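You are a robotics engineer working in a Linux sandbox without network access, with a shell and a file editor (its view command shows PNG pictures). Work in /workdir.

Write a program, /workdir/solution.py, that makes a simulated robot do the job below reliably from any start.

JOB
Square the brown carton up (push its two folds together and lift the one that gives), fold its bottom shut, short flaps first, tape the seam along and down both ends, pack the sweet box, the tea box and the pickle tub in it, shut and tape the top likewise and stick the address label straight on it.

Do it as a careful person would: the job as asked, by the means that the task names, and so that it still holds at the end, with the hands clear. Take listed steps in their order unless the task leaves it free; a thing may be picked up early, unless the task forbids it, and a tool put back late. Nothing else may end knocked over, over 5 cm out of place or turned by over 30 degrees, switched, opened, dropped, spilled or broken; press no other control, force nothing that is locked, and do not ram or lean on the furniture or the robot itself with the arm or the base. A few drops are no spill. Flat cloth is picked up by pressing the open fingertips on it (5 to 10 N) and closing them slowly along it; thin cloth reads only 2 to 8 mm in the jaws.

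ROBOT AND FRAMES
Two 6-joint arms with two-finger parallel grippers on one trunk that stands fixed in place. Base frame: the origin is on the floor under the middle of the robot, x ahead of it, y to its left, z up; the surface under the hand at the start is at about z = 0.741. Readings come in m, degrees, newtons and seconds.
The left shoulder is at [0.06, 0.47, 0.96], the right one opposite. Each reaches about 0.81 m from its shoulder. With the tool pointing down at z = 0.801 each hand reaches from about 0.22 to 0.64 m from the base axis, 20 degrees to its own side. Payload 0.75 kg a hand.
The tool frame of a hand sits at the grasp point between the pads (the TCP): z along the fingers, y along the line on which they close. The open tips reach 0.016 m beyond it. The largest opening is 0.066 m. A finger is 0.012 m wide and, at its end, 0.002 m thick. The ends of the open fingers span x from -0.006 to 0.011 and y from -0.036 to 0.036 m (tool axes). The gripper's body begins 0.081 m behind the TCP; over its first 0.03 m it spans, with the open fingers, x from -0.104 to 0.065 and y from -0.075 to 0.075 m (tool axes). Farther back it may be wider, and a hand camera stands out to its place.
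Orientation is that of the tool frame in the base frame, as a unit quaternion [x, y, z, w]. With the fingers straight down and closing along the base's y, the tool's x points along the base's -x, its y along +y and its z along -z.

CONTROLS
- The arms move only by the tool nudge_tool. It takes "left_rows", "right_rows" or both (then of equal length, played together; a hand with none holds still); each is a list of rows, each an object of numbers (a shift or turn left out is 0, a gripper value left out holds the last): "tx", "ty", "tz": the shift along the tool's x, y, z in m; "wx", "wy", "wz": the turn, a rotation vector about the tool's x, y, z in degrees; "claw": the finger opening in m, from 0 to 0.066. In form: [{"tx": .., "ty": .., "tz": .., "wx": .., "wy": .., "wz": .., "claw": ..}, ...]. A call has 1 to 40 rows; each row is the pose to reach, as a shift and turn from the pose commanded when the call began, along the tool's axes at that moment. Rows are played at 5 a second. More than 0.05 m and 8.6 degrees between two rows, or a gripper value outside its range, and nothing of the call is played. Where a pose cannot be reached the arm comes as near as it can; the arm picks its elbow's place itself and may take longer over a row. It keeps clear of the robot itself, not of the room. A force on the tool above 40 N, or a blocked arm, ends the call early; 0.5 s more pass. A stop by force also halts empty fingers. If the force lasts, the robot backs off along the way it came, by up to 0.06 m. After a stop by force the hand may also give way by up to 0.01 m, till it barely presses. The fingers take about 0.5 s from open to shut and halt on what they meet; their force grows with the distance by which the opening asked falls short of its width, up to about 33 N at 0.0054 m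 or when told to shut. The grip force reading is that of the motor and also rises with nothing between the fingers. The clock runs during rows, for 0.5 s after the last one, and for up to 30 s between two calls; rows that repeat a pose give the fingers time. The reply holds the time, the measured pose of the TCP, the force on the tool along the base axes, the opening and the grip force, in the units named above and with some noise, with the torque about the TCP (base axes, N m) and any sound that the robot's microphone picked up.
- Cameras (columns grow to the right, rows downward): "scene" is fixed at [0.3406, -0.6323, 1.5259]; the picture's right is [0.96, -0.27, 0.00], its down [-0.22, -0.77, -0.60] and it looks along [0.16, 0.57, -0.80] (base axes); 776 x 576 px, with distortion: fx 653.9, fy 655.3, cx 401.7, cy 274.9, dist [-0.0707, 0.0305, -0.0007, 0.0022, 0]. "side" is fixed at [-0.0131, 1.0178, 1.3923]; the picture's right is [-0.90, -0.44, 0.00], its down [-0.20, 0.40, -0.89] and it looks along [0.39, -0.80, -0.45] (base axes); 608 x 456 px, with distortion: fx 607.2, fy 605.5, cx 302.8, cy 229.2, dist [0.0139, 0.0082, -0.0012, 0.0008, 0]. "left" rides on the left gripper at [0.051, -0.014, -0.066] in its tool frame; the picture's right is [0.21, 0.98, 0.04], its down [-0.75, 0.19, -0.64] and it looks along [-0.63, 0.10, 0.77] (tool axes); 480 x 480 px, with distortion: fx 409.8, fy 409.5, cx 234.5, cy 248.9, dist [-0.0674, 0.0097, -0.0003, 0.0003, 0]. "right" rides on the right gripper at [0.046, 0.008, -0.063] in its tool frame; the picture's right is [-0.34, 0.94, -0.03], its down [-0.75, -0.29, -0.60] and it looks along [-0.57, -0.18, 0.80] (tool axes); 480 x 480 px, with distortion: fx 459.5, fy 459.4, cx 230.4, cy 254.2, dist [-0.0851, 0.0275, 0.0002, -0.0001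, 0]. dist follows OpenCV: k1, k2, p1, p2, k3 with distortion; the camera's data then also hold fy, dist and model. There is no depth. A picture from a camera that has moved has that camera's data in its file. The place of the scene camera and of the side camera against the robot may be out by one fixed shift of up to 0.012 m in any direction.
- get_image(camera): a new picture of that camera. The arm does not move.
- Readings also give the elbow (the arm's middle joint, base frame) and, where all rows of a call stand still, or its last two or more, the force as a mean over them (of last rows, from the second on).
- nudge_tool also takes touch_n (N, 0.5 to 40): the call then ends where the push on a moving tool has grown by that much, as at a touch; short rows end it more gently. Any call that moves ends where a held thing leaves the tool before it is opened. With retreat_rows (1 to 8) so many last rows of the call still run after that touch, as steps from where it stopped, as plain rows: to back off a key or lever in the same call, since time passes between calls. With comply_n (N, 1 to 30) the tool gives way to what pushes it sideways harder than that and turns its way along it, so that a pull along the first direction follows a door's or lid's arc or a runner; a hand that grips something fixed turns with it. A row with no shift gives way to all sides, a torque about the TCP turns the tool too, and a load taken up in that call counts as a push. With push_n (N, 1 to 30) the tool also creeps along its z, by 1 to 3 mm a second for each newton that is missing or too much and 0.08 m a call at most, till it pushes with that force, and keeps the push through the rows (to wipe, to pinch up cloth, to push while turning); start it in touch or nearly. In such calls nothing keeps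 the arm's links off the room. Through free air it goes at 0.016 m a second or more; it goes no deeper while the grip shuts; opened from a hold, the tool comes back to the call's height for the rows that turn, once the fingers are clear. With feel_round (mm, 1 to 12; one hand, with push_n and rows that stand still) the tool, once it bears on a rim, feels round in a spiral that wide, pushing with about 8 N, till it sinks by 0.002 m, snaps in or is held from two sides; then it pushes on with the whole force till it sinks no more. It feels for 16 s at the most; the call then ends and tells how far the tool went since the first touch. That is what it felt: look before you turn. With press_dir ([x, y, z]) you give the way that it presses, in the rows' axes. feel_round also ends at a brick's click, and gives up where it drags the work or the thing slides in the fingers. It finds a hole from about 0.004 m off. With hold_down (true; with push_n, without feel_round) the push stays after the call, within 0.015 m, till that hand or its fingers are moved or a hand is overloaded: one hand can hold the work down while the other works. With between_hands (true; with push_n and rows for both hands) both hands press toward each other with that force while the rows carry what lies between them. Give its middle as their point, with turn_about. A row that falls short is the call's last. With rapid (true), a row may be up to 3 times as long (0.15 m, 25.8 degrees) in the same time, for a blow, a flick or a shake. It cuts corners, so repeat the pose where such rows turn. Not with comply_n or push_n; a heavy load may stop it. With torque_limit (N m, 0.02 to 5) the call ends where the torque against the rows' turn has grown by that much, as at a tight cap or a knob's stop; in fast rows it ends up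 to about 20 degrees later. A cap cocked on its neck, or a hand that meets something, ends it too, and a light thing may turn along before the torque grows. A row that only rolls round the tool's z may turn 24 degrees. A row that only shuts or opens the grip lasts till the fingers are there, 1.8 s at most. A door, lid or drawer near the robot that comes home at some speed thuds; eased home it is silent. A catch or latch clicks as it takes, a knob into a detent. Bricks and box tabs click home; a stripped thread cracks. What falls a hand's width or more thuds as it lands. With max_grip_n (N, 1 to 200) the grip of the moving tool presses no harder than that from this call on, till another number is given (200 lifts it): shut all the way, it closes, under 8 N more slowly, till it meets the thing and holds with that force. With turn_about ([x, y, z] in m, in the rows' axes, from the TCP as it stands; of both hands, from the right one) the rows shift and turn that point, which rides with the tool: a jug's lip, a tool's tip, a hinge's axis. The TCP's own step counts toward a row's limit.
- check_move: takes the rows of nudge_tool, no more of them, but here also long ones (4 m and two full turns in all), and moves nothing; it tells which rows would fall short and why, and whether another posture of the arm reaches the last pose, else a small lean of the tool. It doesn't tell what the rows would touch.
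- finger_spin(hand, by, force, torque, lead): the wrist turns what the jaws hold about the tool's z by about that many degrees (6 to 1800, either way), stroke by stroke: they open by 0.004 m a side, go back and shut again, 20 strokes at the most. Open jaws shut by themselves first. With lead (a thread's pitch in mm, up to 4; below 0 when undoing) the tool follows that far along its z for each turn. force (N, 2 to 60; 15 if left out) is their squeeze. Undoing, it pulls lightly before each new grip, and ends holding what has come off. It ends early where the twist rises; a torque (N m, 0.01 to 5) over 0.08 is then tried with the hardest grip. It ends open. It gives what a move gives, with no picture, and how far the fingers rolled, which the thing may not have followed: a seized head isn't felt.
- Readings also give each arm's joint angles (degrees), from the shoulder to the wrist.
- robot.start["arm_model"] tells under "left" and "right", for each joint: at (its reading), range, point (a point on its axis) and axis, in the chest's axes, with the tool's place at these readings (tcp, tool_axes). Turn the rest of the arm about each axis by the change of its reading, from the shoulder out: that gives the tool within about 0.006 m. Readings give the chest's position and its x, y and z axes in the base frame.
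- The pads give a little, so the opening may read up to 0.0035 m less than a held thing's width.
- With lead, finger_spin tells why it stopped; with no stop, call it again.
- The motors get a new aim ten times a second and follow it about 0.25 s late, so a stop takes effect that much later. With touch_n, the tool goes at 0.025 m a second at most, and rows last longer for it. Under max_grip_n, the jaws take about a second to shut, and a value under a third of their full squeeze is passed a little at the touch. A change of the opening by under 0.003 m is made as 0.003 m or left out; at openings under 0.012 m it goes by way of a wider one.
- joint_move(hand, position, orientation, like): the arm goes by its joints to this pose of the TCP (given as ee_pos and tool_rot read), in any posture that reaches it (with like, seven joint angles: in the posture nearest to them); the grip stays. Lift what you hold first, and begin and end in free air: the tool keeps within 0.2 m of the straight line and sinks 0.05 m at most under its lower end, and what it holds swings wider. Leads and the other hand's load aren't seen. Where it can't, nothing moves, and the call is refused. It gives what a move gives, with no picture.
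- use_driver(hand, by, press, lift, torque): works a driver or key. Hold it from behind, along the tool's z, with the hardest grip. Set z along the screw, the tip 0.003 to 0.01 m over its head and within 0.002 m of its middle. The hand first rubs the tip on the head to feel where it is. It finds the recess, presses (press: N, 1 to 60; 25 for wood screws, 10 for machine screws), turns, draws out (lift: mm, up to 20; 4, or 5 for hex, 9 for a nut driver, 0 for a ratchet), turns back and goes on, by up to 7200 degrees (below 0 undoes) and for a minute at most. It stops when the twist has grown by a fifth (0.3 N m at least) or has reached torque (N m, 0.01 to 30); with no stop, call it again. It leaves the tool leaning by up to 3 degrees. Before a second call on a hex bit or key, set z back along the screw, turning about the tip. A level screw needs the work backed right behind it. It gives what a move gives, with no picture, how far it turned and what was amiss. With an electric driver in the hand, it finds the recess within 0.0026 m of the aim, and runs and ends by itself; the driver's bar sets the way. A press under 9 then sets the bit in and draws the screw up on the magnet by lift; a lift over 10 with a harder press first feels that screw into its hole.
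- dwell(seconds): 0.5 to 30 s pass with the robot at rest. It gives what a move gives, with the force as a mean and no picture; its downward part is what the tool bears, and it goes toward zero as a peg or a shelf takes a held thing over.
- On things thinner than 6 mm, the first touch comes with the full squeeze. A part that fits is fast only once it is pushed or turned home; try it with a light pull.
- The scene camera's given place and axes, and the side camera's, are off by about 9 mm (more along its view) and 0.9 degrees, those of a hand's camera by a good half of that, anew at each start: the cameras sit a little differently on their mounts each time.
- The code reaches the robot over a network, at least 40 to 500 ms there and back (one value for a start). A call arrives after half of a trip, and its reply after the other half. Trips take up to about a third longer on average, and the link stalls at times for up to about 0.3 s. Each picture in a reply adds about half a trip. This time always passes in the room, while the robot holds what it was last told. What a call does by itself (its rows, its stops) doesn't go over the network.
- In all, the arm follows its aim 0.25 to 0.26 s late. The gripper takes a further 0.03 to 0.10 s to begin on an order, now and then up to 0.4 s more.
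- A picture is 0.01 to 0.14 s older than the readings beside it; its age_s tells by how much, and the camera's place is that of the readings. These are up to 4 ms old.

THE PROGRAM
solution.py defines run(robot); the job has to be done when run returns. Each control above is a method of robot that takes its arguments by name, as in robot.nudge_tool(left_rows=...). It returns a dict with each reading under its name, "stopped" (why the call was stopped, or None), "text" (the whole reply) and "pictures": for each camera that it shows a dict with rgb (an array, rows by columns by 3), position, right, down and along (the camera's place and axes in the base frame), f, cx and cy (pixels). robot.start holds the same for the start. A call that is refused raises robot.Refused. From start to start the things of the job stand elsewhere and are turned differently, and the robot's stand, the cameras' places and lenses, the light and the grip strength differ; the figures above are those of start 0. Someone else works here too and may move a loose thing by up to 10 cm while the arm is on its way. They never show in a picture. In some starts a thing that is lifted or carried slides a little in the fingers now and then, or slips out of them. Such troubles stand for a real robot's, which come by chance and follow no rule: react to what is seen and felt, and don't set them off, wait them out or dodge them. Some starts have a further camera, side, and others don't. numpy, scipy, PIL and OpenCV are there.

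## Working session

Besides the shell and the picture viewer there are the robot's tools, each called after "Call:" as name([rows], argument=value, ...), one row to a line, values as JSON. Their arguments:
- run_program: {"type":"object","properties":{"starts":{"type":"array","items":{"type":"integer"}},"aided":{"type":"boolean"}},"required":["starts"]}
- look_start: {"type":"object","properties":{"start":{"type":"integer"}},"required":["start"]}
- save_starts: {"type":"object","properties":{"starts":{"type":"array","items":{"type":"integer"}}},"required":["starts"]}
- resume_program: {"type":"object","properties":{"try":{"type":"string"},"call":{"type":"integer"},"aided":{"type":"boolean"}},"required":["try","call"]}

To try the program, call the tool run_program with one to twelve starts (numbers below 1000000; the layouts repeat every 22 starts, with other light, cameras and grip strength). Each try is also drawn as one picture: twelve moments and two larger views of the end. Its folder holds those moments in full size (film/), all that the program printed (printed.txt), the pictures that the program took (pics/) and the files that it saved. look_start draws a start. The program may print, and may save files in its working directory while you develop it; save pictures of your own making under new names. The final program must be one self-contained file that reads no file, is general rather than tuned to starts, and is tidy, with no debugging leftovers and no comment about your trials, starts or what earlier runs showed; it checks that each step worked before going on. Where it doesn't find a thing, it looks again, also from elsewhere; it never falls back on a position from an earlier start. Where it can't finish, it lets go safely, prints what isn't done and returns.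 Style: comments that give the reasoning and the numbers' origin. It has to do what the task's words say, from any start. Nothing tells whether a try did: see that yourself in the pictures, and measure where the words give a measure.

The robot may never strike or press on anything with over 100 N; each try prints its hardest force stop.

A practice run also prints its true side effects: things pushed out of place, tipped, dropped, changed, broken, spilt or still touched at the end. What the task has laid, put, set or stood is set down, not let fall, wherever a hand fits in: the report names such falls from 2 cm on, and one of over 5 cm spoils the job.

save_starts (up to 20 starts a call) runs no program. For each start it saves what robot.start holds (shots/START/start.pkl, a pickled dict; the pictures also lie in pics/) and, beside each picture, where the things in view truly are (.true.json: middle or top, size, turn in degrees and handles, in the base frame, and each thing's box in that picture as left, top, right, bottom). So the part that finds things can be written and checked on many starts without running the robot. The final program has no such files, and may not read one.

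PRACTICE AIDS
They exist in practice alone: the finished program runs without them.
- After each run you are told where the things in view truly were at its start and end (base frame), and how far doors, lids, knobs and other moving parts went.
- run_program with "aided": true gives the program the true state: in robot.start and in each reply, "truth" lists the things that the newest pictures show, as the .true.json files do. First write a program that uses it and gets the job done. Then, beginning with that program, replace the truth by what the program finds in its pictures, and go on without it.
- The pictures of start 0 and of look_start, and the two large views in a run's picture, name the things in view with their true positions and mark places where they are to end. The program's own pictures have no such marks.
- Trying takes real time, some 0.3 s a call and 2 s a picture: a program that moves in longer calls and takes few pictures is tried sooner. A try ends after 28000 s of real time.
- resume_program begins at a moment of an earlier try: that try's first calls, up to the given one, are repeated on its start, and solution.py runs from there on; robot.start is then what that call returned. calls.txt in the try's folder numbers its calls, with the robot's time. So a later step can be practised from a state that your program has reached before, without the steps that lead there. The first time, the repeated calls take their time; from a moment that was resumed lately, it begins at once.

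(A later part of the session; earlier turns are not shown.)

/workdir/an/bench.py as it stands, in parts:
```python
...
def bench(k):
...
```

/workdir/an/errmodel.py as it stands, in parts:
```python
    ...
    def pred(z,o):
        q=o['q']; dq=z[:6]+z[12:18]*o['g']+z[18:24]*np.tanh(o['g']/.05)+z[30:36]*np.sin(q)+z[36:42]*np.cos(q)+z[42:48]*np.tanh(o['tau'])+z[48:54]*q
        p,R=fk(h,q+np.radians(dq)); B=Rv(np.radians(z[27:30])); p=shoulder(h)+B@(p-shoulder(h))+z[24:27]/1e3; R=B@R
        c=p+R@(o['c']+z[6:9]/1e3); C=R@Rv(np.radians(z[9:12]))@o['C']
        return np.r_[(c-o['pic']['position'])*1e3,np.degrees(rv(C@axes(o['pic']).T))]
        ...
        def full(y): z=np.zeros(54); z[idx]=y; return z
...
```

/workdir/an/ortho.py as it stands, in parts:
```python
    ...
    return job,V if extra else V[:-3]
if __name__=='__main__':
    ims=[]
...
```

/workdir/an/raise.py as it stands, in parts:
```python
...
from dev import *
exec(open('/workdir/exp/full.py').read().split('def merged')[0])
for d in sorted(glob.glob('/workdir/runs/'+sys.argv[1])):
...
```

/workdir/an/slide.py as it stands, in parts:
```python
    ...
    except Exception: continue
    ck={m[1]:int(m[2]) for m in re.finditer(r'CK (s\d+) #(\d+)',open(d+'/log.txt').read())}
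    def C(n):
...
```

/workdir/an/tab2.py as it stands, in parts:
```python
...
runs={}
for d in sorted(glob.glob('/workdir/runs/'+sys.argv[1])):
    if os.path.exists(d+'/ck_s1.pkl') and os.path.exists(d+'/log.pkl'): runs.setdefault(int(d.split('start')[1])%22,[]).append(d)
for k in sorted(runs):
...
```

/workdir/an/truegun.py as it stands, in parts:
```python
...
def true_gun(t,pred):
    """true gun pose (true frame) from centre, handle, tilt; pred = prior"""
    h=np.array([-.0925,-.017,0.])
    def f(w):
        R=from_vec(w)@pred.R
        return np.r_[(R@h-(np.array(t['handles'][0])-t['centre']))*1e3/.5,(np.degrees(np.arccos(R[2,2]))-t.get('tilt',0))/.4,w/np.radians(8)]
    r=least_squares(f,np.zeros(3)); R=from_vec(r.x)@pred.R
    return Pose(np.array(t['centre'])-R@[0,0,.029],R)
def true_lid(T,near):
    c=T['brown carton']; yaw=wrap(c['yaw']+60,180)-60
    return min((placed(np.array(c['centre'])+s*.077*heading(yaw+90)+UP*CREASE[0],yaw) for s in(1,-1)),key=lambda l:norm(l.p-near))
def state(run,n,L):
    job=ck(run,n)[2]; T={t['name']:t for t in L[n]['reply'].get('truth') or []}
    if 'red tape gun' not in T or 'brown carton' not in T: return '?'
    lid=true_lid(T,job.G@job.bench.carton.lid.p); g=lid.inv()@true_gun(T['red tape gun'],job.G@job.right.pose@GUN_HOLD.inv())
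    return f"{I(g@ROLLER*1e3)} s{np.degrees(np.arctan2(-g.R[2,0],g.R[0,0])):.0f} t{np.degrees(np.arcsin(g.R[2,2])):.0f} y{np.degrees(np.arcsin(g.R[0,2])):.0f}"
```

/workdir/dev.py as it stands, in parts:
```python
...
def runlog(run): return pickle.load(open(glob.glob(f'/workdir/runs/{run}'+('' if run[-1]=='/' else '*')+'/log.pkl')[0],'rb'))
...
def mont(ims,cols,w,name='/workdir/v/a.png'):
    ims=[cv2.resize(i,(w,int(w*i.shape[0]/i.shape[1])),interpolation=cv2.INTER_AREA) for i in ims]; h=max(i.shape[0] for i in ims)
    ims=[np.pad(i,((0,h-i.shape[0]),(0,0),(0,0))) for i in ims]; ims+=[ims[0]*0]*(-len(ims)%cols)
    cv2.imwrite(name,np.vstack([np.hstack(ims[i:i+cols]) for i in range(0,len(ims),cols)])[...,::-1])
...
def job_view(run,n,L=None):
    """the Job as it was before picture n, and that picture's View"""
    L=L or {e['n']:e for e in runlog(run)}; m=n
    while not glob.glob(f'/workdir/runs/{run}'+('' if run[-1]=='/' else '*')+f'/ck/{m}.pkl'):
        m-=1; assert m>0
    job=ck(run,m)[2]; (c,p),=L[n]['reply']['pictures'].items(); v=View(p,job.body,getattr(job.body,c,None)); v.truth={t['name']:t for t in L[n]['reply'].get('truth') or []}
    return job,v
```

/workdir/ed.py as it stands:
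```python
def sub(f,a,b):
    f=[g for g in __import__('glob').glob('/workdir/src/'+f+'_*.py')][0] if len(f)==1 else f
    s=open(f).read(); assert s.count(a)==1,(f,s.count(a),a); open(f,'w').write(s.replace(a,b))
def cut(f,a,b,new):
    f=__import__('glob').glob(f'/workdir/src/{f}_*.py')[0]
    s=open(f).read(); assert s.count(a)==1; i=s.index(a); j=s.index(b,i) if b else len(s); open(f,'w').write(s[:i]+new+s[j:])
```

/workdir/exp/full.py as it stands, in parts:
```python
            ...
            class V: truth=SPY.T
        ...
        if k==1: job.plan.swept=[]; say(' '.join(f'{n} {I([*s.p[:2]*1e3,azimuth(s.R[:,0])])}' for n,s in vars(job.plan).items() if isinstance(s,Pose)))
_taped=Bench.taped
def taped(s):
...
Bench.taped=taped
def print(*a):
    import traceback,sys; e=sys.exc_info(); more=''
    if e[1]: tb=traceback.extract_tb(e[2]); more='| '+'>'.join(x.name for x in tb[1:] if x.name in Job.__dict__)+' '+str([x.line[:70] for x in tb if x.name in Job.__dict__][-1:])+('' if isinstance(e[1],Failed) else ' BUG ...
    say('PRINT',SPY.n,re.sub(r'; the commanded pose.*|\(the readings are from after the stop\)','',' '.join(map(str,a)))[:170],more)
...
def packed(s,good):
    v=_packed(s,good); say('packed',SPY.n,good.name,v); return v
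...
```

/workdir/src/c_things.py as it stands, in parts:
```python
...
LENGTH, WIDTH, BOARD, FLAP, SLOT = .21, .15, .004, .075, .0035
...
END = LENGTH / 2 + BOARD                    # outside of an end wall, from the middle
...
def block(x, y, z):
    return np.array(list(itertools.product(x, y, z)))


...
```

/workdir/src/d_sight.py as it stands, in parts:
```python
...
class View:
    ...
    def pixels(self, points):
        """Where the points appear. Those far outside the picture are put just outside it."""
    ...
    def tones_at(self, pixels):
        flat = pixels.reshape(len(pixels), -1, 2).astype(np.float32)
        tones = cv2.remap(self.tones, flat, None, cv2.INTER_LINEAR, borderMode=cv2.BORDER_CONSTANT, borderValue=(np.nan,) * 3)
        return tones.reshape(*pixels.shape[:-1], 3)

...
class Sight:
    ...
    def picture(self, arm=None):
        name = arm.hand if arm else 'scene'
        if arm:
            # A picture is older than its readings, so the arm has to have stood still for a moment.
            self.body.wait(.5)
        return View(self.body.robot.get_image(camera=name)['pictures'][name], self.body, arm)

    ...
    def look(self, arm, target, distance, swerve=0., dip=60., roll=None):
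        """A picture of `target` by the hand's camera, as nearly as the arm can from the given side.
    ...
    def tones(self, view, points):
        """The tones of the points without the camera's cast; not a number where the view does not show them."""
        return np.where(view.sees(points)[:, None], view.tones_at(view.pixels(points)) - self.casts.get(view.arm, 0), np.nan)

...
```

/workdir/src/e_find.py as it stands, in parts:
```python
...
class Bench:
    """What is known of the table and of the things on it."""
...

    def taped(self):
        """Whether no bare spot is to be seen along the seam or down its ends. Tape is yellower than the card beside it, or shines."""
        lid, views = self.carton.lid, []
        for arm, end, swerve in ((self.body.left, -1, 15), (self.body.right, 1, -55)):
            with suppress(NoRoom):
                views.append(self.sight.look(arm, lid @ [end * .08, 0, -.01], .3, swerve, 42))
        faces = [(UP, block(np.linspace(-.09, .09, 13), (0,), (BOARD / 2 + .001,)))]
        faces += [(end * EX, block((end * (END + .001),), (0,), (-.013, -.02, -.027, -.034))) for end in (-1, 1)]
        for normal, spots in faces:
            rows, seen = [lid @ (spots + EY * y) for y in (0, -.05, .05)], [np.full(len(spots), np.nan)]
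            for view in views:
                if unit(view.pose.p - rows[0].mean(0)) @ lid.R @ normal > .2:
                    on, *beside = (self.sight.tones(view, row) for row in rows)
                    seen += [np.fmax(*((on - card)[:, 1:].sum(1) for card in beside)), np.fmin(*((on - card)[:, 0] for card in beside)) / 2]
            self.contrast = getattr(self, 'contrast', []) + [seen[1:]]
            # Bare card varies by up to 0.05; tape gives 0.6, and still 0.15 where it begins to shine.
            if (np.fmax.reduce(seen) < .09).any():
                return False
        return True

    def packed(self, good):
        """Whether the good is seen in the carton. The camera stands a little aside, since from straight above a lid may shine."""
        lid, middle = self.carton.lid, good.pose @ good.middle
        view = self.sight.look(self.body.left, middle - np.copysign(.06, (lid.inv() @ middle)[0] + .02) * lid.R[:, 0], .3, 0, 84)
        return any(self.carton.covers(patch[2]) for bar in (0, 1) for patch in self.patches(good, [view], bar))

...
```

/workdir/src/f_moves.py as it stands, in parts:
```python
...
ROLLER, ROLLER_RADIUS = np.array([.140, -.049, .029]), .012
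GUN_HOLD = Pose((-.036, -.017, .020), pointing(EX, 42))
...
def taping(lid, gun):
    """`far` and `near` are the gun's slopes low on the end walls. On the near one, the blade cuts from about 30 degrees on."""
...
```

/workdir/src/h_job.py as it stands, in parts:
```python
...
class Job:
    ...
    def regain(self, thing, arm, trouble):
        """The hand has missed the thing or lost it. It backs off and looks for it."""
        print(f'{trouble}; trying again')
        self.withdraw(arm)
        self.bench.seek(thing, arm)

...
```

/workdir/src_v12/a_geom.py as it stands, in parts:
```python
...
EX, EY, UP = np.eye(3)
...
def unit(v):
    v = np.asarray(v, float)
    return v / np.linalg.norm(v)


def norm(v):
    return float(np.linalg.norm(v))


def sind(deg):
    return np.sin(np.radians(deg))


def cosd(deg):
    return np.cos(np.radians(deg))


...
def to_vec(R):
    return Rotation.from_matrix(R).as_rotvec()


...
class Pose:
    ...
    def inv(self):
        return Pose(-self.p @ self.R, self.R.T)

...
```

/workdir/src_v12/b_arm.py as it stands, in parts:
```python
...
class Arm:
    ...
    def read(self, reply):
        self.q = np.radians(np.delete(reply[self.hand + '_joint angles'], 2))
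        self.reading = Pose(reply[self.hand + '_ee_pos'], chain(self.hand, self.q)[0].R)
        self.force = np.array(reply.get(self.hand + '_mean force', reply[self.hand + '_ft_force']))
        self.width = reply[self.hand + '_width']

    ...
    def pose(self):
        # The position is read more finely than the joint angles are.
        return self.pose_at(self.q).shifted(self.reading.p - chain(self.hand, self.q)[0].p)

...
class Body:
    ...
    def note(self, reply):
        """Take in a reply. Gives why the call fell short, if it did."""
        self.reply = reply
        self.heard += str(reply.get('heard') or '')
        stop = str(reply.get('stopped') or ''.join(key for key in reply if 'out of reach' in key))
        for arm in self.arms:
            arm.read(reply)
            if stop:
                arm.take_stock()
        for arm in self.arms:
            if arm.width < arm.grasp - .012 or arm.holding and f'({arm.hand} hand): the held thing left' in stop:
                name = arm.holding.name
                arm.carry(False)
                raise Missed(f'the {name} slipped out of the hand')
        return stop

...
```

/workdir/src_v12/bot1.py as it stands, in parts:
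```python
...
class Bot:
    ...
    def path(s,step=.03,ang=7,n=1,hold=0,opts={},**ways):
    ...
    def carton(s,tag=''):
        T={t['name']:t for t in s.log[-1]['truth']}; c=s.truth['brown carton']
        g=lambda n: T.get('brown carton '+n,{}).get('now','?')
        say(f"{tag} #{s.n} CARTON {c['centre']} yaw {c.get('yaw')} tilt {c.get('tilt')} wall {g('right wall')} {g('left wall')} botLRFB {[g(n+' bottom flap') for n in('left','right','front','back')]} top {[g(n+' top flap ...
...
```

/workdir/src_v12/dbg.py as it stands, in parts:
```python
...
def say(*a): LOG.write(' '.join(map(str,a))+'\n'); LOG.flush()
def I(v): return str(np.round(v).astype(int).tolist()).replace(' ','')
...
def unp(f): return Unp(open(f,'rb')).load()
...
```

View /workdir/v/a.png

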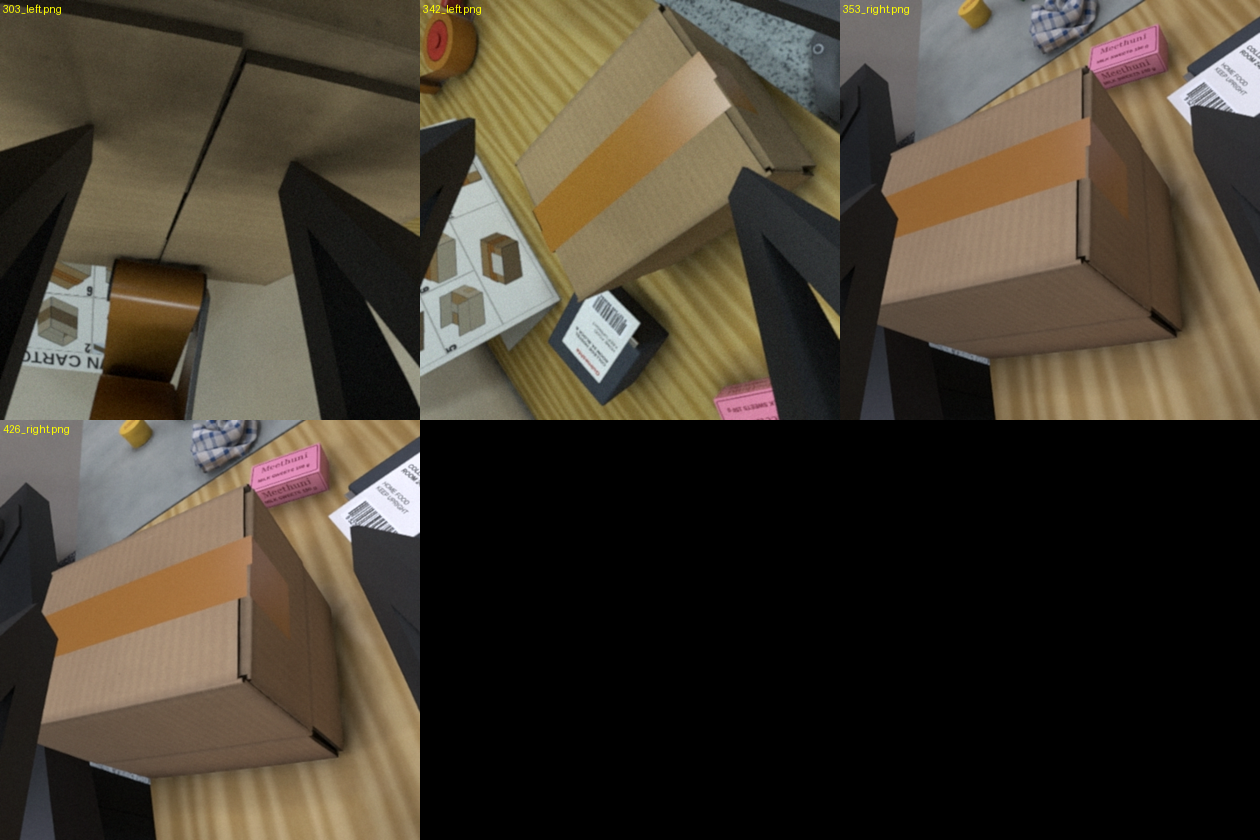

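```bash
cd /workdir && cat > an/gs.py <<'E'
"""./py an/gs.py RUN/ a b ... : true gun over the lid and in the hand"""
from an.truegun import *
run=sys.argv[1]; L={e['n']:e for e in runlog(run)}
for a,b in zip(map(int,sys.argv[2::2]),map(int,sys.argv[3::2])):
  for n in range(a,b+1):
    e=L[n]; r=e['reply']
    if 'right_rows' not in e['kw'] and e['kw'].get('hand')!='right': continue
    job=ck(run,n)[2]; T={t['name']:t for t in r.get('truth') or []}; s=''
    if 'red tape gun' in T:
        hand=job.G@job.right.pose; g=true_gun(T['red tape gun'],hand@GUN_HOLD.inv()); h=g.inv()@hand; s=f"hold {I((h.p-GUN_HOLD.p)*1e3)} {I(np.degrees(to_vec(h.R@GUN_HOLD.R.T)))}"
    print(n,e['kind'][0],state(run,n,L),s,f"w{r['right_width']*1e3:.1f} g{r['right_grip_force']:.0f}",r.get('heard') or '',(r.get('stopped') or '')[:40])
E
./py an/gs.py 076_start33/ 318 327 396 399 466 475
```

```text
318 n [-122,-2,-5] s16 t1 y-0 hold [-11,0,1] [1,1,1] w22.0 g22  
319 n [-119,-2,-41] s21 t1 y-2 hold [-10,-1,1] [0,2,6] w23.1 g22 rip 
320 n [-119,0,-71] s26 t1 y-1 hold [-10,-1,1] [0,1,6] w23.1 g22  
321 n [-125,-1,-65] s52 t0 y-5 hold [-10,1,1] [-3,3,8] w23.9 g22  
322 n [-131,1,-59] s60 t0 y-4 hold [-10,1,1] [-3,3,7] w23.8 g22  
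323 n [-133,3,-53] s66 t0 y-3 hold [-11,1,0] [-2,3,7] w23.8 g22  
324 n [-126,1,-50] s61 t0 y-5 hold [-10,1,0] [-3,3,8] w23.8 g22  
325 n [-131,3,-43] s70 t0 y-4 hold [-10,1,0] [-3,3,8] w23.8 g22  
326 n [-133,1,-40] s76 t1 y-4 hold [-11,2,0] [-3,3,7] w23.9 g22  
327 n [-151,15,-31] s74 t-3 y2 hold [-12,1,0] [1,-3,5] w23.0 g22  
396 n [-120,-4,-31] s18 t0 y-1 hold [0,0,1] [0,0,4] w22.6 g22 rip 
397 n [-120,-4,-62] s24 t0 y-2 hold [0,0,1] [0,0,5] w22.7 g22 rip 
398 n [-121,-3,-59] s51 t0 y-2 hold [0,0,1] [-1,0,7] w23.1 g22 snap 
399 n [-185,-4,-36] s56 t0 y0 hold [0,1,1] [0,0,6] w23.1 g22  
466 n [-119,6,-36] s20 t-1 y-2 hold [-4,-1,1] [-2,0,5] w23.0 g22 rip, rip 
467 n [-120,9,-66] s25 t-1 y-1 hold [-3,0,1] [-1,0,6] w23.1 g22  
468 n [-120,11,-59] s51 t-1 y-3 hold [-5,0,1] [-2,0,7] w23.5 g22 snap 
469 n [-176,8,-36] s54 t-0 y1 hold [-5,1,0] [1,-1,4] w22.5 g22  
472 j [-175,-68,83] s54 t-0 y2 hold [-5,1,1] [2,-2,4] w22.5 g22  
473 j [113,-196,96] s91 t3 y-54 hold [-5,0,-2] [3,-3,4] w22.5 g22  
474 j [84,-527,-135] s-174 t-85 y-5 hold [347,248,-405] [84,-67,91] w0.0 g17  stopped (right hand): the held thing lef
475 n [83,-531,-146] s-177 t-85 y-0 hold [114,165,-198] [-155,-22,-57] w0.0 g17  
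```

```bash
cd /workdir && cat > an/hover.py <<'E'
from an.truegun import *
def hovers(pat):
    for d in sorted(glob.glob('/workdir/runs/'+pat)):
        run=d.split('/')[-1]+'/'
        if not os.path.exists(d+'/log.pkl'): continue
        L={e['n']:e for e in runlog(run)}
        for n,e in L.items():
            if e['kind']=='get_image' and e['kw']['camera']=='left' and n-1 in L and .015<L[n-1]['reply'].get('right_width',0)<.03 and L[n-1]['reply']['right_grip_force']>12:
                job,v=job_view(run,n,L)
                if not job.right.holding: continue
                T={t['name']:t for m in(n-2,n-1,n) for t in L[m]['reply'].get('truth') or []}
                lid=true_lid(T,job.G@job.bench.carton.lid.p); g=lid.inv()@true_gun(T['red tape gun'],job.G@job.right.pose@GUN_HOLD.inv())
                yield run,n,job,v,g
if __name__=='__main__':
    ims=[]
    for run,n,job,v,g in hovers(sys.argv[1]):
        im=v.rgb.copy(); lid=job.bench.carton.lid; pred=job.right.pose@GUN_HOLD.inv()
        for pose,col in((pred,(0,255,255)),(lid@g,(0,255,0))):
            for s in(-1,1):
                P=pose@(ROLLER+np.array([[ROLLER_RADIUS*cosd(a),ROLLER_RADIUS*sind(a),s*.024] for a in range(0,361,20)])); cv2.polylines(im,[v.pixels(P).astype(np.int32)],False,col,1)
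        cv2.polylines(im,[v.pixels(lid@np.array([[x,0,BOARD/2] for x in(-.05,0,.05,.105)])).astype(np.int32)],False,(255,0,0),1)
        im=im[180:,:400].copy(); cv2.putText(im,f'{run[9:-1]}:{n}',(5,15),0,.5,(255,255,0),1); ims.append(im); print(run,n,I(g@ROLLER*1e3),I(lid.inv()@pred@ROLLER*1e3),'cam',I(lid.inv()@v.pose.p*1e3))
    mont(ims,3,400)
E
./py an/hover.py '076*'
```

```text
076_start33/ 303 [74,1,17] [73,-10,29] cam [-150,-10,50]
076_start33/ 384 [72,-3,26] [73,-18,28] cam [11,70,100]
076_start33/ 454 [71,9,23] [73,-6,28] cam [10,69,100]
076_start38/ 311 [67,-3,24] [71,-13,26] cam [-147,-26,55]
076_start46/ 257 [75,0,24] [74,-11,29] cam [-144,-25,51]
076_start46/ 537 [75,-3,23] [73,-10,28] cam [-146,-22,51]
076_start51/ 319 [71,-1,25] [72,-12,27] cam [-148,-12,52]
076_start51/ 569 [69,-4,29] [72,-12,29] cam [-150,-11,53]
076_start56/ 317 [70,-2,25] [71,-11,30] cam [-154,-20,56]
```

View /workdir/v/a.png

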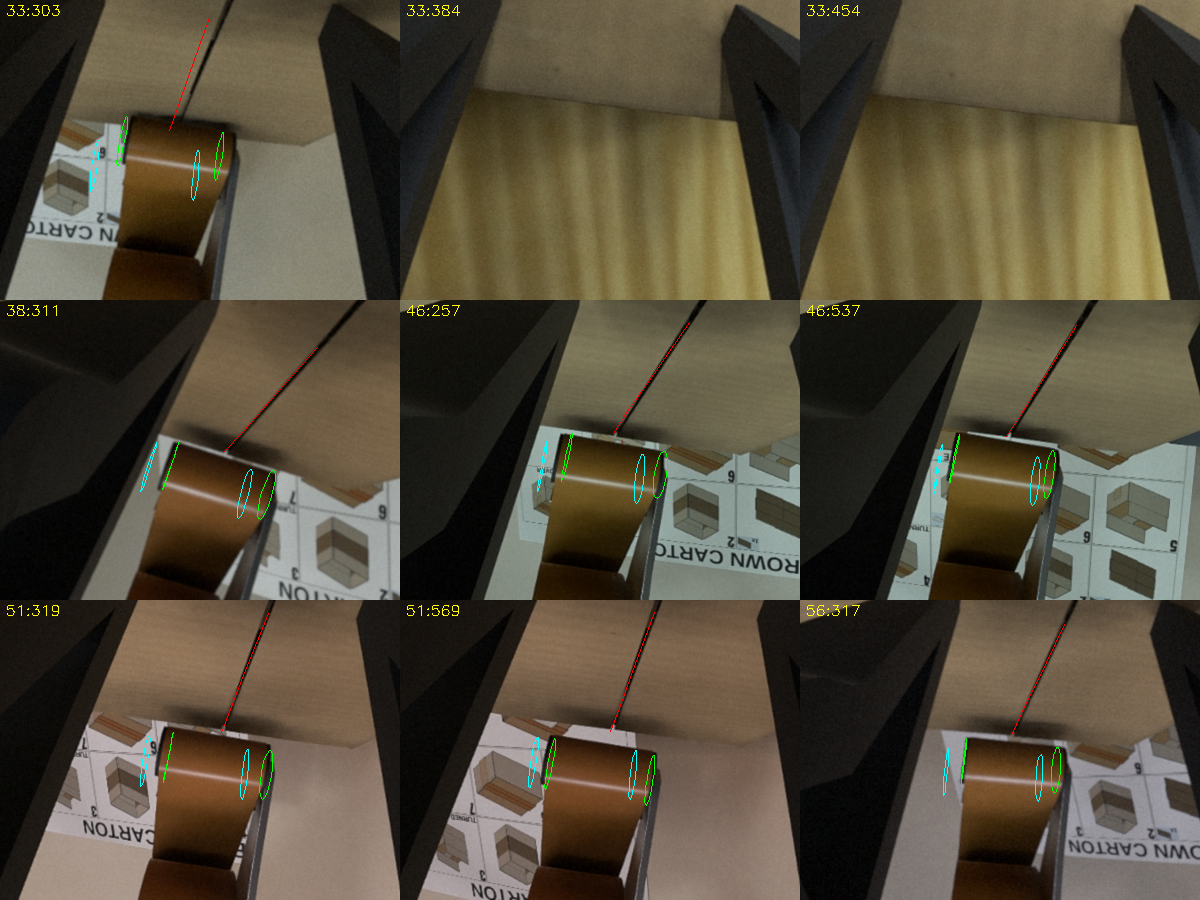

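```bash
cd /workdir && grep -H "slipped out" runs/0[67]*/log.txt | sed 's/runs\///; s/\/log.txt//; s/slipped out of the hand//; s/; trying again//' | cut -c1-190; ls -d runs/0[67]* | wc -l; cat > an/slides.py <<'E'
"""slides of the gun in the jaws while it is carried"""
from an.truegun import *
for d in sorted(glob.glob('/workdir/runs/'+sys.argv[1])):
    run=d.split('/')[-1]+'/'
    if not os.path.exists(d+'/ck_s7.pkl') or not os.path.exists(d+'/log.pkl'): continue
    job=unp(d+'/ck_s7.pkl')[2]; R=job.right; last=None; out=[]; picks=0
    for e in runlog(run):
        r=e['reply']; T={t['name']:t for t in r.get('truth') or []}
        if 'right_width' not in r: continue
        if not(.018<r['right_width']<.027 and r['right_grip_force']>12): last=None; continue
        if 'red tape gun' not in T: continue
        R.read(r); hand=job.G@R.pose; g=true_gun(T['red tape gun'],hand@GUN_HOLD.inv()); h=g.inv()@hand
        if norm(h.p-GUN_HOLD.p)>.022: continue
        v=np.r_[(h.p-GUN_HOLD.p)*1e3,np.degrees(to_vec(h.R@GUN_HOLD.R.T))]
        if last is None: picks+=1
        elif abs(v-last)[:3].max()>4 or abs(v-last)[4]>6: out.append(f"{e['n']}{e['kind'][0]}{I(v)}")
        last=v
    print(run[:-1].replace('start',''),picks,*out,end=' || ')
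E
./py an/slides.py '0[67]*'
```

```text
069_start13:PRINT 79 the sweet box 
072_start15:PRINT 478 the tea box  | put_in>take ['body.move(arm, [over, above])']
073_start33:PRINT 501 the tape gun  | lay_strip>take_gun ['body.move(right, over, step=.015)']
076_start33:PRINT 474 the tape gun  | lay_strip>put_back ['self.body.begin(Move(arm.hand, arm.width, [(0, [over, low])], touches=']
62
060_1 0 || 060_16 2 204n[1,0,8,2,-7,0] || 060_3 0 || 060_5 1 || 066_16 0 || 067_16 1 || 067_3 4 406n[-12,2,3,2,0,1] || 068_1 2 476j[-9,1,-1,1,-2,0] 492n[-12,-3,-1,-13,5,12] 498j[-12,-3,-3,-9,10,4] 499j[-13,0,-3,1,0,4] || 069_10 4 313j[6,1,3,1,-4,2] || 069_6 2 559j[12,0,4,1,0,1] 560j[3,1,-5,1,0,1] || 070_11 4 425j[1,2,-3,-1,7,0] 479j[3,-1,0,-4,12,0] 485n[-4,-1,0,1,1,0] || 070_29 2 326j[-2,3,-1,1,8,0] 332n[-5,1,0,0,0,0] || 070_31 2 317j[-3,-6,2,-1,-4,-1] 318j[-7,1,-1,-1,-2,0] 341j[-6,-3,1,1,-2,5] 538j[-9,-3,2,-1,-2,0] 539j[-10,0,-3,-1,-1,0] 541j[-6,-4,1,0,-1,0] 542n[-7,0,0,3,0,0] 563j[-15,-2,1,-1,-3,1] || 070_34 2 || 070_35 1 286j[-1,2,0,-2,13,0] 289j[-5,-1,-1,1,-2,0] || 070_5 1 || 072_14 2 329j[1,-3,-3,0,8,0] 606j[1,-4,2,0,14,0] 612n[-1,0,0,0,0,0] || 072_15 4 283j[-5,4,2,-1,-3,0] 308j[-1,3,3,1,9,0] 309j[-10,2,1,1,10,0] 310j[-8,-3,0,1,10,-1] 311j[-10,0,0,1,-3,0] 365j[-6,4,1,0,-3,-1] 387j[-14,-1,0,1,-3,2] 388j[-9,-2,-1,-1,-2,0] 626j[-10,4,2,1,-5,-1] 627j[-8,4,6,0,-5,-1] 700j[-4,5,0,-2,-3,-1] 725j[-1,6,6,0,22,1] 726j[-3,3,2,-4,23,-1] 727j[-9,4,2,1,24,0] 728j[-11,0,-1,0,-2,0] || 072_17 4 560j[0,4,1,1,-3,0] 568j[-2,1,0,-1,-4,-1] || 072_18 2 298j[5,-6,-3,0,-3,-1] 299j[3,5,3,1,-2,-1] 321j[2,3,1,0,1,6] 322j[0,0,-3,2,-3,3] 535j[1,4,1,-3,-3,-1] 559j[-4,-2,-6,1,-2,0] 560j[0,-3,-2,-1,-3,0] || 072_19 2 327j[6,2,-1,2,17,0] 330j[-1,0,0,0,-1,0] || 072_20 1 || 072_21 2 300j[0,-3,0,1,-3,6] 512j[0,1,0,1,-2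,3] 535j[2,3,3,0,13,0] 541n[-1,-1,0,0,0,0] || 072_24 7 362j[-1,1,-1,2,-3,-1] 425j[1,-1,3,-6,8,0] || 073_25 2 294j[-1,1,-1,-3,8,0] 299j[-6,0,0,1,-1,0] 535j[5,1,1,1,15,1] 538j[-2,0,0,0,-2,0] || 073_26 2 299j[-3,1,1,3,8,0] || 073_27 2 || 073_33 17 312j[5,1,7,0,6,0] 459j[-2,0,0,0,-3,3] 546n[-4,1,0,2,-2,5] 550j[1,-1,1,-2,9,-1] 552j[-4,0,-1,1,-3,0] 649n[-11,1,2,3,-4,5] 1148n[-3,0,4,-2,-5,0] || 073_35 2 278j[-5,2,0,-1,9,0] 281j[-6,-1,0,0,-2,0] 529j[0,0,3,0,44,0] 530j[-4,1,5,-1,43,-1] 533j[-6,0,5,3,36,0] 534n[-11,0,0,0,-2,0] || 073_37 2 284j[-4,4,0,0,-3,0] 307j[-9,-1,0,1,-3,1] 308j[-5,-2,0,-1,-3,1] 519j[-5,4,0,-1,-3,0] 541j[-1,-1,2,-1,11,0] 542j[-7,3,0,0,10,0] 545j[-8,-1,0,0,-2,1] || 073_42 2 279j[-1,1,0,1,0,6] 517j[3,2,0,0,16,0] 518j[-2,1,3,-1,16,-1] 519j[0,-4,5,1,16,-1] 523n[-4,-1,0,0,0,-1] || 076_33 3 298j[-5,3,1,0,-4,-1] 299j[-10,3,1,1,-3,-1] 402j[3,2,4,2,14,0] 407n[-2,1,2,1,6,-1] 450j[-2,3,2,1,-4,-1] || 076_38 1 304j[6,-2,2,1,-2,1] 305j[1,-2,-3,0,-1,1] 306j[4,-2,2,0,-2,1] 307j[1,3,3,0,-2,1] 334j[3,-3,2,1,-2,6] 336j[-1,2,-2,-2,-2,7] || 076_46 2 563j[-14,-1,0,0,-3,0] || 076_51 2 || 076_56 1 || 
```

```bash
cd /workdir && cat > an/taped2.py <<'E'
from dev import *
rows=[]
for d in sorted(glob.glob('/workdir/runs/'+sys.argv[1])):
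    run=d.split('/')[-1]+'/'; txt=open(d+'/log.txt').read(); ms=list(re.finditer(r'^taped (\d+) (\w+)',txt,re.M))
    if not ms or not os.path.exists(d+'/log.pkl'): continue
    L={e['n']:e for e in runlog(run)}
    for m in ms:
        n=int(m[1]); ns=[k for k in L if n-12<k<=n and L[k]['kind']=='get_image'][-2:]; V=[job_view(run,k,L) for k in ns]; job=V[-1][0]; lid=job.bench.carton.lid; out=[]
        for end,(_,v) in zip((-1,1),V):
            for zs in((-.013,-.02,-.027,-.034),(-.08,-.086)):
                spots=block((end*(END+.001),),(0,),zs); R=[lid@(spots+EY*y) for y in(0,-.05,.05)]
                on,*bs=(job.bench.sight.tones(v,r) for r in R); ch=np.fmax(*((on-c)[:,1:].sum(1) for c in bs)); li=np.fmin(*((on-c)[:,0] for c in bs))
                f=unit(v.pose.p-R[0].mean(0))@lid.R@EX*end
                out+= [np.min(np.fmax(ch,li/2)),np.min(np.fmax(ch+np.maximum(li,0),li/2))] if f>.2 else [np.nan]*2
        rows.append(out)
        if not np.nanmin(np.array(out)[[0,4]])>.2: print(run,n,m[2],np.array(out))
A=np.array(rows); print(len(A),np.isnan(A).sum(0)); print('bare',np.nanpercentile(A[:,[2,3,6,7]],[50,80,90,97],axis=0))
E
./py an/taped2.py '0[67]*' 2>&1 | grep -v Warn | tail -22; grep -h -A1 "heard: rip'\]" runs/07*/log.txt >/dev/null; cat > /tmp/q.py <<'E'
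from dev import *
for d in sorted(glob.glob('/workdir/runs/07*')):
    run=d.split('/')[-1]+'/'
    if not os.path.exists(d+'/log.pkl'): continue
    txt=open(d+'/log.txt').read(); out=[]
    for m in re.finditer(r'-- taping.*\n((?:[^-].*\n)*)',txt):
        H=[(int(a),b.count('rip')) for a,b in re.findall(r"TEXT (\d+) \['heard: (.*)'",m[1])]
        if H: out.append(''.join(str(dict(H).get(H[0][0]+k,0)) for k in range(5)))
    print(run[:-1].replace('start',''),*out,end=' | ')
E
./py /tmp/q.py
```

```text
067_start3/ 385 False [nan nan nan nan nan nan nan nan]
067_start3/ 434 False [nan nan nan nan nan nan nan nan]
068_start1/ 301 True [ 0.69  0.69 -0.   -0.    0.16  0.21  0.02  0.02]
069_start10/ 586 True [0.52 0.52 0.53 0.53 0.2  0.32 0.13 0.19]
070_start11/ 393 False [0.77 0.77 0.01 0.01 0.05 0.14 0.01 0.01]
070_start11/ 447 False [0.76 0.76 0.01 0.01 0.06 0.14 0.02 0.02]
070_start11/ 502 False [0.77 0.77 0.   0.   0.06 0.13 0.04 0.04]
070_start11/ 557 False [0.77 0.77 0.01 0.01 0.06 0.12 0.02 0.02]
072_start17/ 309 False [0.88 0.88 0.   0.   0.18 0.29 0.09 0.09]
072_start21/ 321 True [1.03 1.03 0.   0.   0.18 0.26 0.03 0.04]
073_start33/ 334 False [0.02 0.02 0.02 0.02 0.01 0.01 0.04 0.04]
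073_start33/ 418 False [-0.   -0.    0.01  0.01  0.08  0.19  0.02  0.02]
073_start33/ 482 False [ 0.86  0.86 -0.03 -0.03  0.07  0.18  0.    0.  ]
076_start33/ 353 False [0.91 0.91 0.01 0.01 0.06 0.14 0.03 0.03]
076_start33/ 426 False [0.84 0.84 0.01 0.01 0.06 0.18 0.03 0.03]
076_start38/ 357 True [0.83 0.83 0.01 0.02 0.13 0.22 0.02 0.02]
076_start46/ 585 True [0.4  0.4  0.46 0.46 0.14 0.38  nan  nan]
75 [ 5  5  5  5 18 18 20 20]
bare [[0.01 0.01 0.02 0.02]
 [0.59 0.59 0.33 0.37]
 [0.72 0.72 0.43 0.46]
 [0.88 0.88 0.52 0.54]]
070_11 11020 | 070_24 | 070_26 | 070_29 10200 11030 | 070_31 10200 11020 | 070_34 11020 11020 | 070_35 10300 | 070_5 10300 | 071_0 | 072_14 11200 11020 | 072_15 10100 12120 | 072_17 10100 10000 | 072_18 11020 11020 | 072_19 10200 11020 | 072_20 11200 | 072_21 10001 11020 | 072_24 10001 11020 | 073_25 11200 11020 | 073_26 11300 11020 | 073_27 10200 11020 | 073_33 10000 | 073_35 10200 12030 | 073_37 11200 11220 | 073_42 20200 11120 | 073_46 | 074_33 | 075_17 | 075_27 | 075_33 | 075_35 | 075_6 | 076_30 | 076_33 10300 | 076_38 10200 | 076_46 11300 11030 | 076_51 10200 11030 | 076_56 11300 | 
```

```bash
cd /workdir && cat > /tmp/e.py <<'E'
from ed import sub, cut
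cut('e',"    def taped(self):","    def packed(self, good):",'''    def shows_bare(self, views, normal, spots):
        """Whether one of the spots, in the lid's axes, looks like the card beside it in each view. Tape is yellower, or it shines."""
        lid = self.carton.lid
        rows, seen = [lid @ (spots + EY * y) for y in (0, -.05, .05)], [np.full(len(spots), np.nan)]
        for view in views:
            if unit(view.pose.p - rows[0].mean(0)) @ lid.R @ normal > .2:
                on, *beside = (self.sight.tones(view, row) for row in rows)
                yellower, lighter = np.fmax(*((on - card)[:, 1:].sum(1) for card in beside)), np.fmin(*((on - card)[:, 0] for card in beside))
                seen.append(np.fmax(yellower + np.maximum(lighter, 0), lighter / 2))
        # Bare card varies by up to 0.05; tape gives 0.6, and still 0.12 where a sheen cancels its colour.
        return (np.fmax.reduce(seen) < .09).any()

    def taped(self):
        """Whether no bare spot is to be seen along the seam or down its ends, if need be from a second side."""
        faces, views = [(UP, block(np.linspace(-.09, .09, 13), (0,), (BOARD / 2 + .001,)))], []
        faces += [(end * EX, block((end * (END + .001),), (0,), (-.013, -.02, -.027, -.034))) for end in (-1, 1)]
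        for distance, turn, dip in ((.3, 0, 42), (.24, -25, 58)):
            for arm, end, swerve in ((self.body.left, -1, 15), (self.body.right, 1, -55)):
                with suppress(NoRoom):
                    views.append(self.sight.look(arm, self.carton.lid @ [end * .08, 0, -.01], distance, swerve + turn, dip))
            if not any(self.shows_bare(views, *face) for face in faces):
                return True
        return False

    def find_roller(self, view, guess):
        """The middle of the gun's roller near the guess, both in the lid's axes, from a view along the seam; or None.

        The tape runs down round the roller, so it shows as an orange band with a square lower end.
        """
        lid, steps = self.carton.lid, np.arange(-60, 61) * .001
        card = np.nanmedian(self.sight.tones(view, lid @ block(np.linspace(-.03, .05, 9), (-.035, .035), (BOARD / 2,)))[:, 1:].sum(1))
        warmth = self.sight.tones(view, lid @ (guess + block((0,), steps, steps)))[:, 1:].sum(1).reshape(len(steps), -1)
        orange = np.nan_to_num(np.clip((warmth - card - .12) / .1, -1, 1)).astype(np.float32)
        wide, high, rim = 51, round(2000 * ROLLER_RADIUS), 6       # mm
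        band = np.pad(np.ones((wide, high), np.float32), ((rim, rim), (rim, 0)), constant_values=-1)
        _, match, _, (z, y) = cv2.minMaxLoc(cv2.matchTemplate(orange, band, cv2.TM_CCORR) / band.size)
        return guess + [0, steps[y + rim + wide // 2], steps[z + rim + high // 2]] if match > .5 else None

''')
s=open('exp/full.py').read()
a=s.index("_taped=Bench.taped"); b=s.index("def print(*a):")
s=s[:a]+'''_bare=Bench.shows_bare
def shows_bare(s,views,normal,spots):
    v=_bare(s,views,normal,spots)
    if v: say('bare',SPY.n,len(views),I(normal),'False')
    return v
Bench.shows_bare=shows_bare
_roller=Bench.find_roller
def find_roller(s,view,guess):
    v=_roller(s,view,guess); say('roller',SPY.n,I(guess*1e3),'False' if v is None else I((v-guess)*1e3)); return v
Bench.find_roller=find_roller
'''+s[b:]
open('exp/full.py','w').write(s)
E
./py /tmp/e.py; cat > /tmp/q.py <<'E'
from an.hover import *
_mm=cv2.minMaxLoc; _mt=cv2.matchTemplate; ims=[]
def mt(o,b,m): ims.append(np.dstack([((o.T[::-1]+1)*127).astype(np.uint8)]*3)); r=_mt(o,b,m); print(f'{r.max()/b.size:.2f}',end=' '); return r
cv2.matchTemplate=mt
for run,n,job,v,g in hovers(sys.argv[1]):
    lid=job.bench.carton.lid; guess=lid.inv()@job.right.pose@GUN_HOLD.inv()@ROLLER
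    r=job.bench.find_roller(v,guess); print(run,n,'true',I(g@ROLLER*1e3),'seen',r is not None and I(r*1e3),'read',I(guess*1e3))
mont(ims,9,130)
E
./py /tmp/q.py '076*' 2>&1 | grep -v -i "warn\|return f"
```

```text
0.48 076_start33/ 303 true [74,1,17] seen False read [73,-10,29]
0.00 076_start33/ 384 true [72,-3,26] seen False read [73,-18,28]
0.00 076_start33/ 454 true [71,9,23] seen False read [73,-6,28]
0.21 076_start38/ 311 true [67,-3,24] seen False read [71,-13,26]
0.20 076_start46/ 257 true [75,0,24] seen False read [74,-11,29]
0.21 076_start46/ 537 true [75,-3,23] seen False read [73,-10,28]
0.24 076_start51/ 319 true [71,-1,25] seen False read [72,-12,27]
0.24 076_start51/ 569 true [69,-4,29] seen False read [72,-12,29]
0.22 076_start56/ 317 true [70,-2,25] seen False read [71,-11,30]
```

View /workdir/v/a.png

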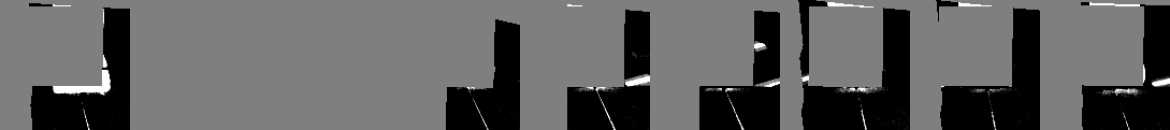

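```bash
cd /workdir && cat > /tmp/e.py <<'E'
from ed import sub, cut
cut('e',"        card = np.nanmedian(self.sight.tones(view, lid @ block(np.linspace(-.03","        wide, high, rim =",'''        card, near = (view.tones_at(view.pixels(lid @ points))[:, 1:].sum(1) for points in
                      (block(np.linspace(-.05, .02, 9), (-.012, .012), (BOARD / 2,)), guess + block((0,), steps, steps)))
        orange = np.nan_to_num(np.clip((near - np.median(card) - .12) / .1, -1, 1)).reshape(len(steps), -1).astype(np.float32)
''')
E
./py /tmp/e.py; ./py /tmp/q.py '076*' 2>&1 | grep -v -i "warn\|return f"; cat > /tmp/r.py <<'E'
from an.hover import *
for run,n,job,v,g in hovers(sys.argv[1]):
    lid=job.bench.carton.lid; c=job.bench.sight.casts[v.arm]; r=g@ROLLER
    f=lambda P:(v.tones_at(v.pixels(lid@P))-c)[:,1:].sum(1)
    print(run,n,'card',f(block((-.05,-.02,.02),(-.012,.012),(.002,))),'roller',f(r+block((0,),(0,),np.arange(-.012,.02,.004))))
E
./py /tmp/r.py '076*'
```

```text
0.80 076_start33/ 303 true [74,1,17] seen [73,5,15] read [73,-10,29]
0.00 076_start33/ 384 true [72,-3,26] seen False read [73,-18,28]
0.00 076_start33/ 454 true [71,9,23] seen False read [73,-6,28]
0.73 076_start38/ 311 true [67,-3,24] seen [71,-3,46] read [71,-13,26]
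0.78 076_start46/ 257 true [75,0,24] seen [74,-3,25] read [74,-11,29]
0.74 076_start46/ 537 true [75,-3,23] seen [73,-2,23] read [73,-10,28]
0.78 076_start51/ 319 true [71,-1,25] seen [72,-4,23] read [72,-12,27]
0.76 076_start51/ 569 true [69,-4,29] seen [72,-4,28] read [72,-12,29]
0.77 076_start56/ 317 true [70,-2,25] seen [71,0,25] read [71,-11,30]
076_start33/ 303 card [0.46 0.48 0.45 0.44 0.45 0.44] roller [1.38 1.39 1.37 1.2  1.11 0.42 1.05 1.21]
076_start33/ 384 card [ nan 0.8   nan 0.71  nan  nan] roller [nan nan nan nan nan nan nan nan]
076_start33/ 454 card [ nan 0.81  nan 0.69  nan  nan] roller [nan nan nan nan nan nan nan nan]
076_start38/ 311 card [0.48 0.46 0.45 0.47 0.46 0.43] roller [-0.01  1.24  1.28  1.17  1.14  0.2   0.93  1.02]
076_start46/ 257 card [0.45 0.46 0.45 0.44 0.45 0.44] roller [0.18 1.37 1.43 1.36 1.26 0.32 1.08 1.11]
076_start46/ 537 card [0.46 0.46 0.45 0.46 0.44 0.44] roller [1.3  1.36 1.41 1.22 1.09 0.41 1.12 1.18]
076_start51/ 319 card [0.47 0.46 0.45 0.44 0.43 0.44] roller [1.21 1.24 1.14 1.04 0.46 0.93 1.02 1.07]
076_start51/ 569 card [0.44 0.43 0.46 0.45 0.45 0.46] roller [1.2  1.25 1.2  1.08 0.79 0.8  1.02 1.11]
076_start56/ 317 card [0.45 0.45 0.43 0.46 0.44 0.43] roller [0.97 1.16 1.18 1.12 1.01 0.33 1.   1.01]
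```

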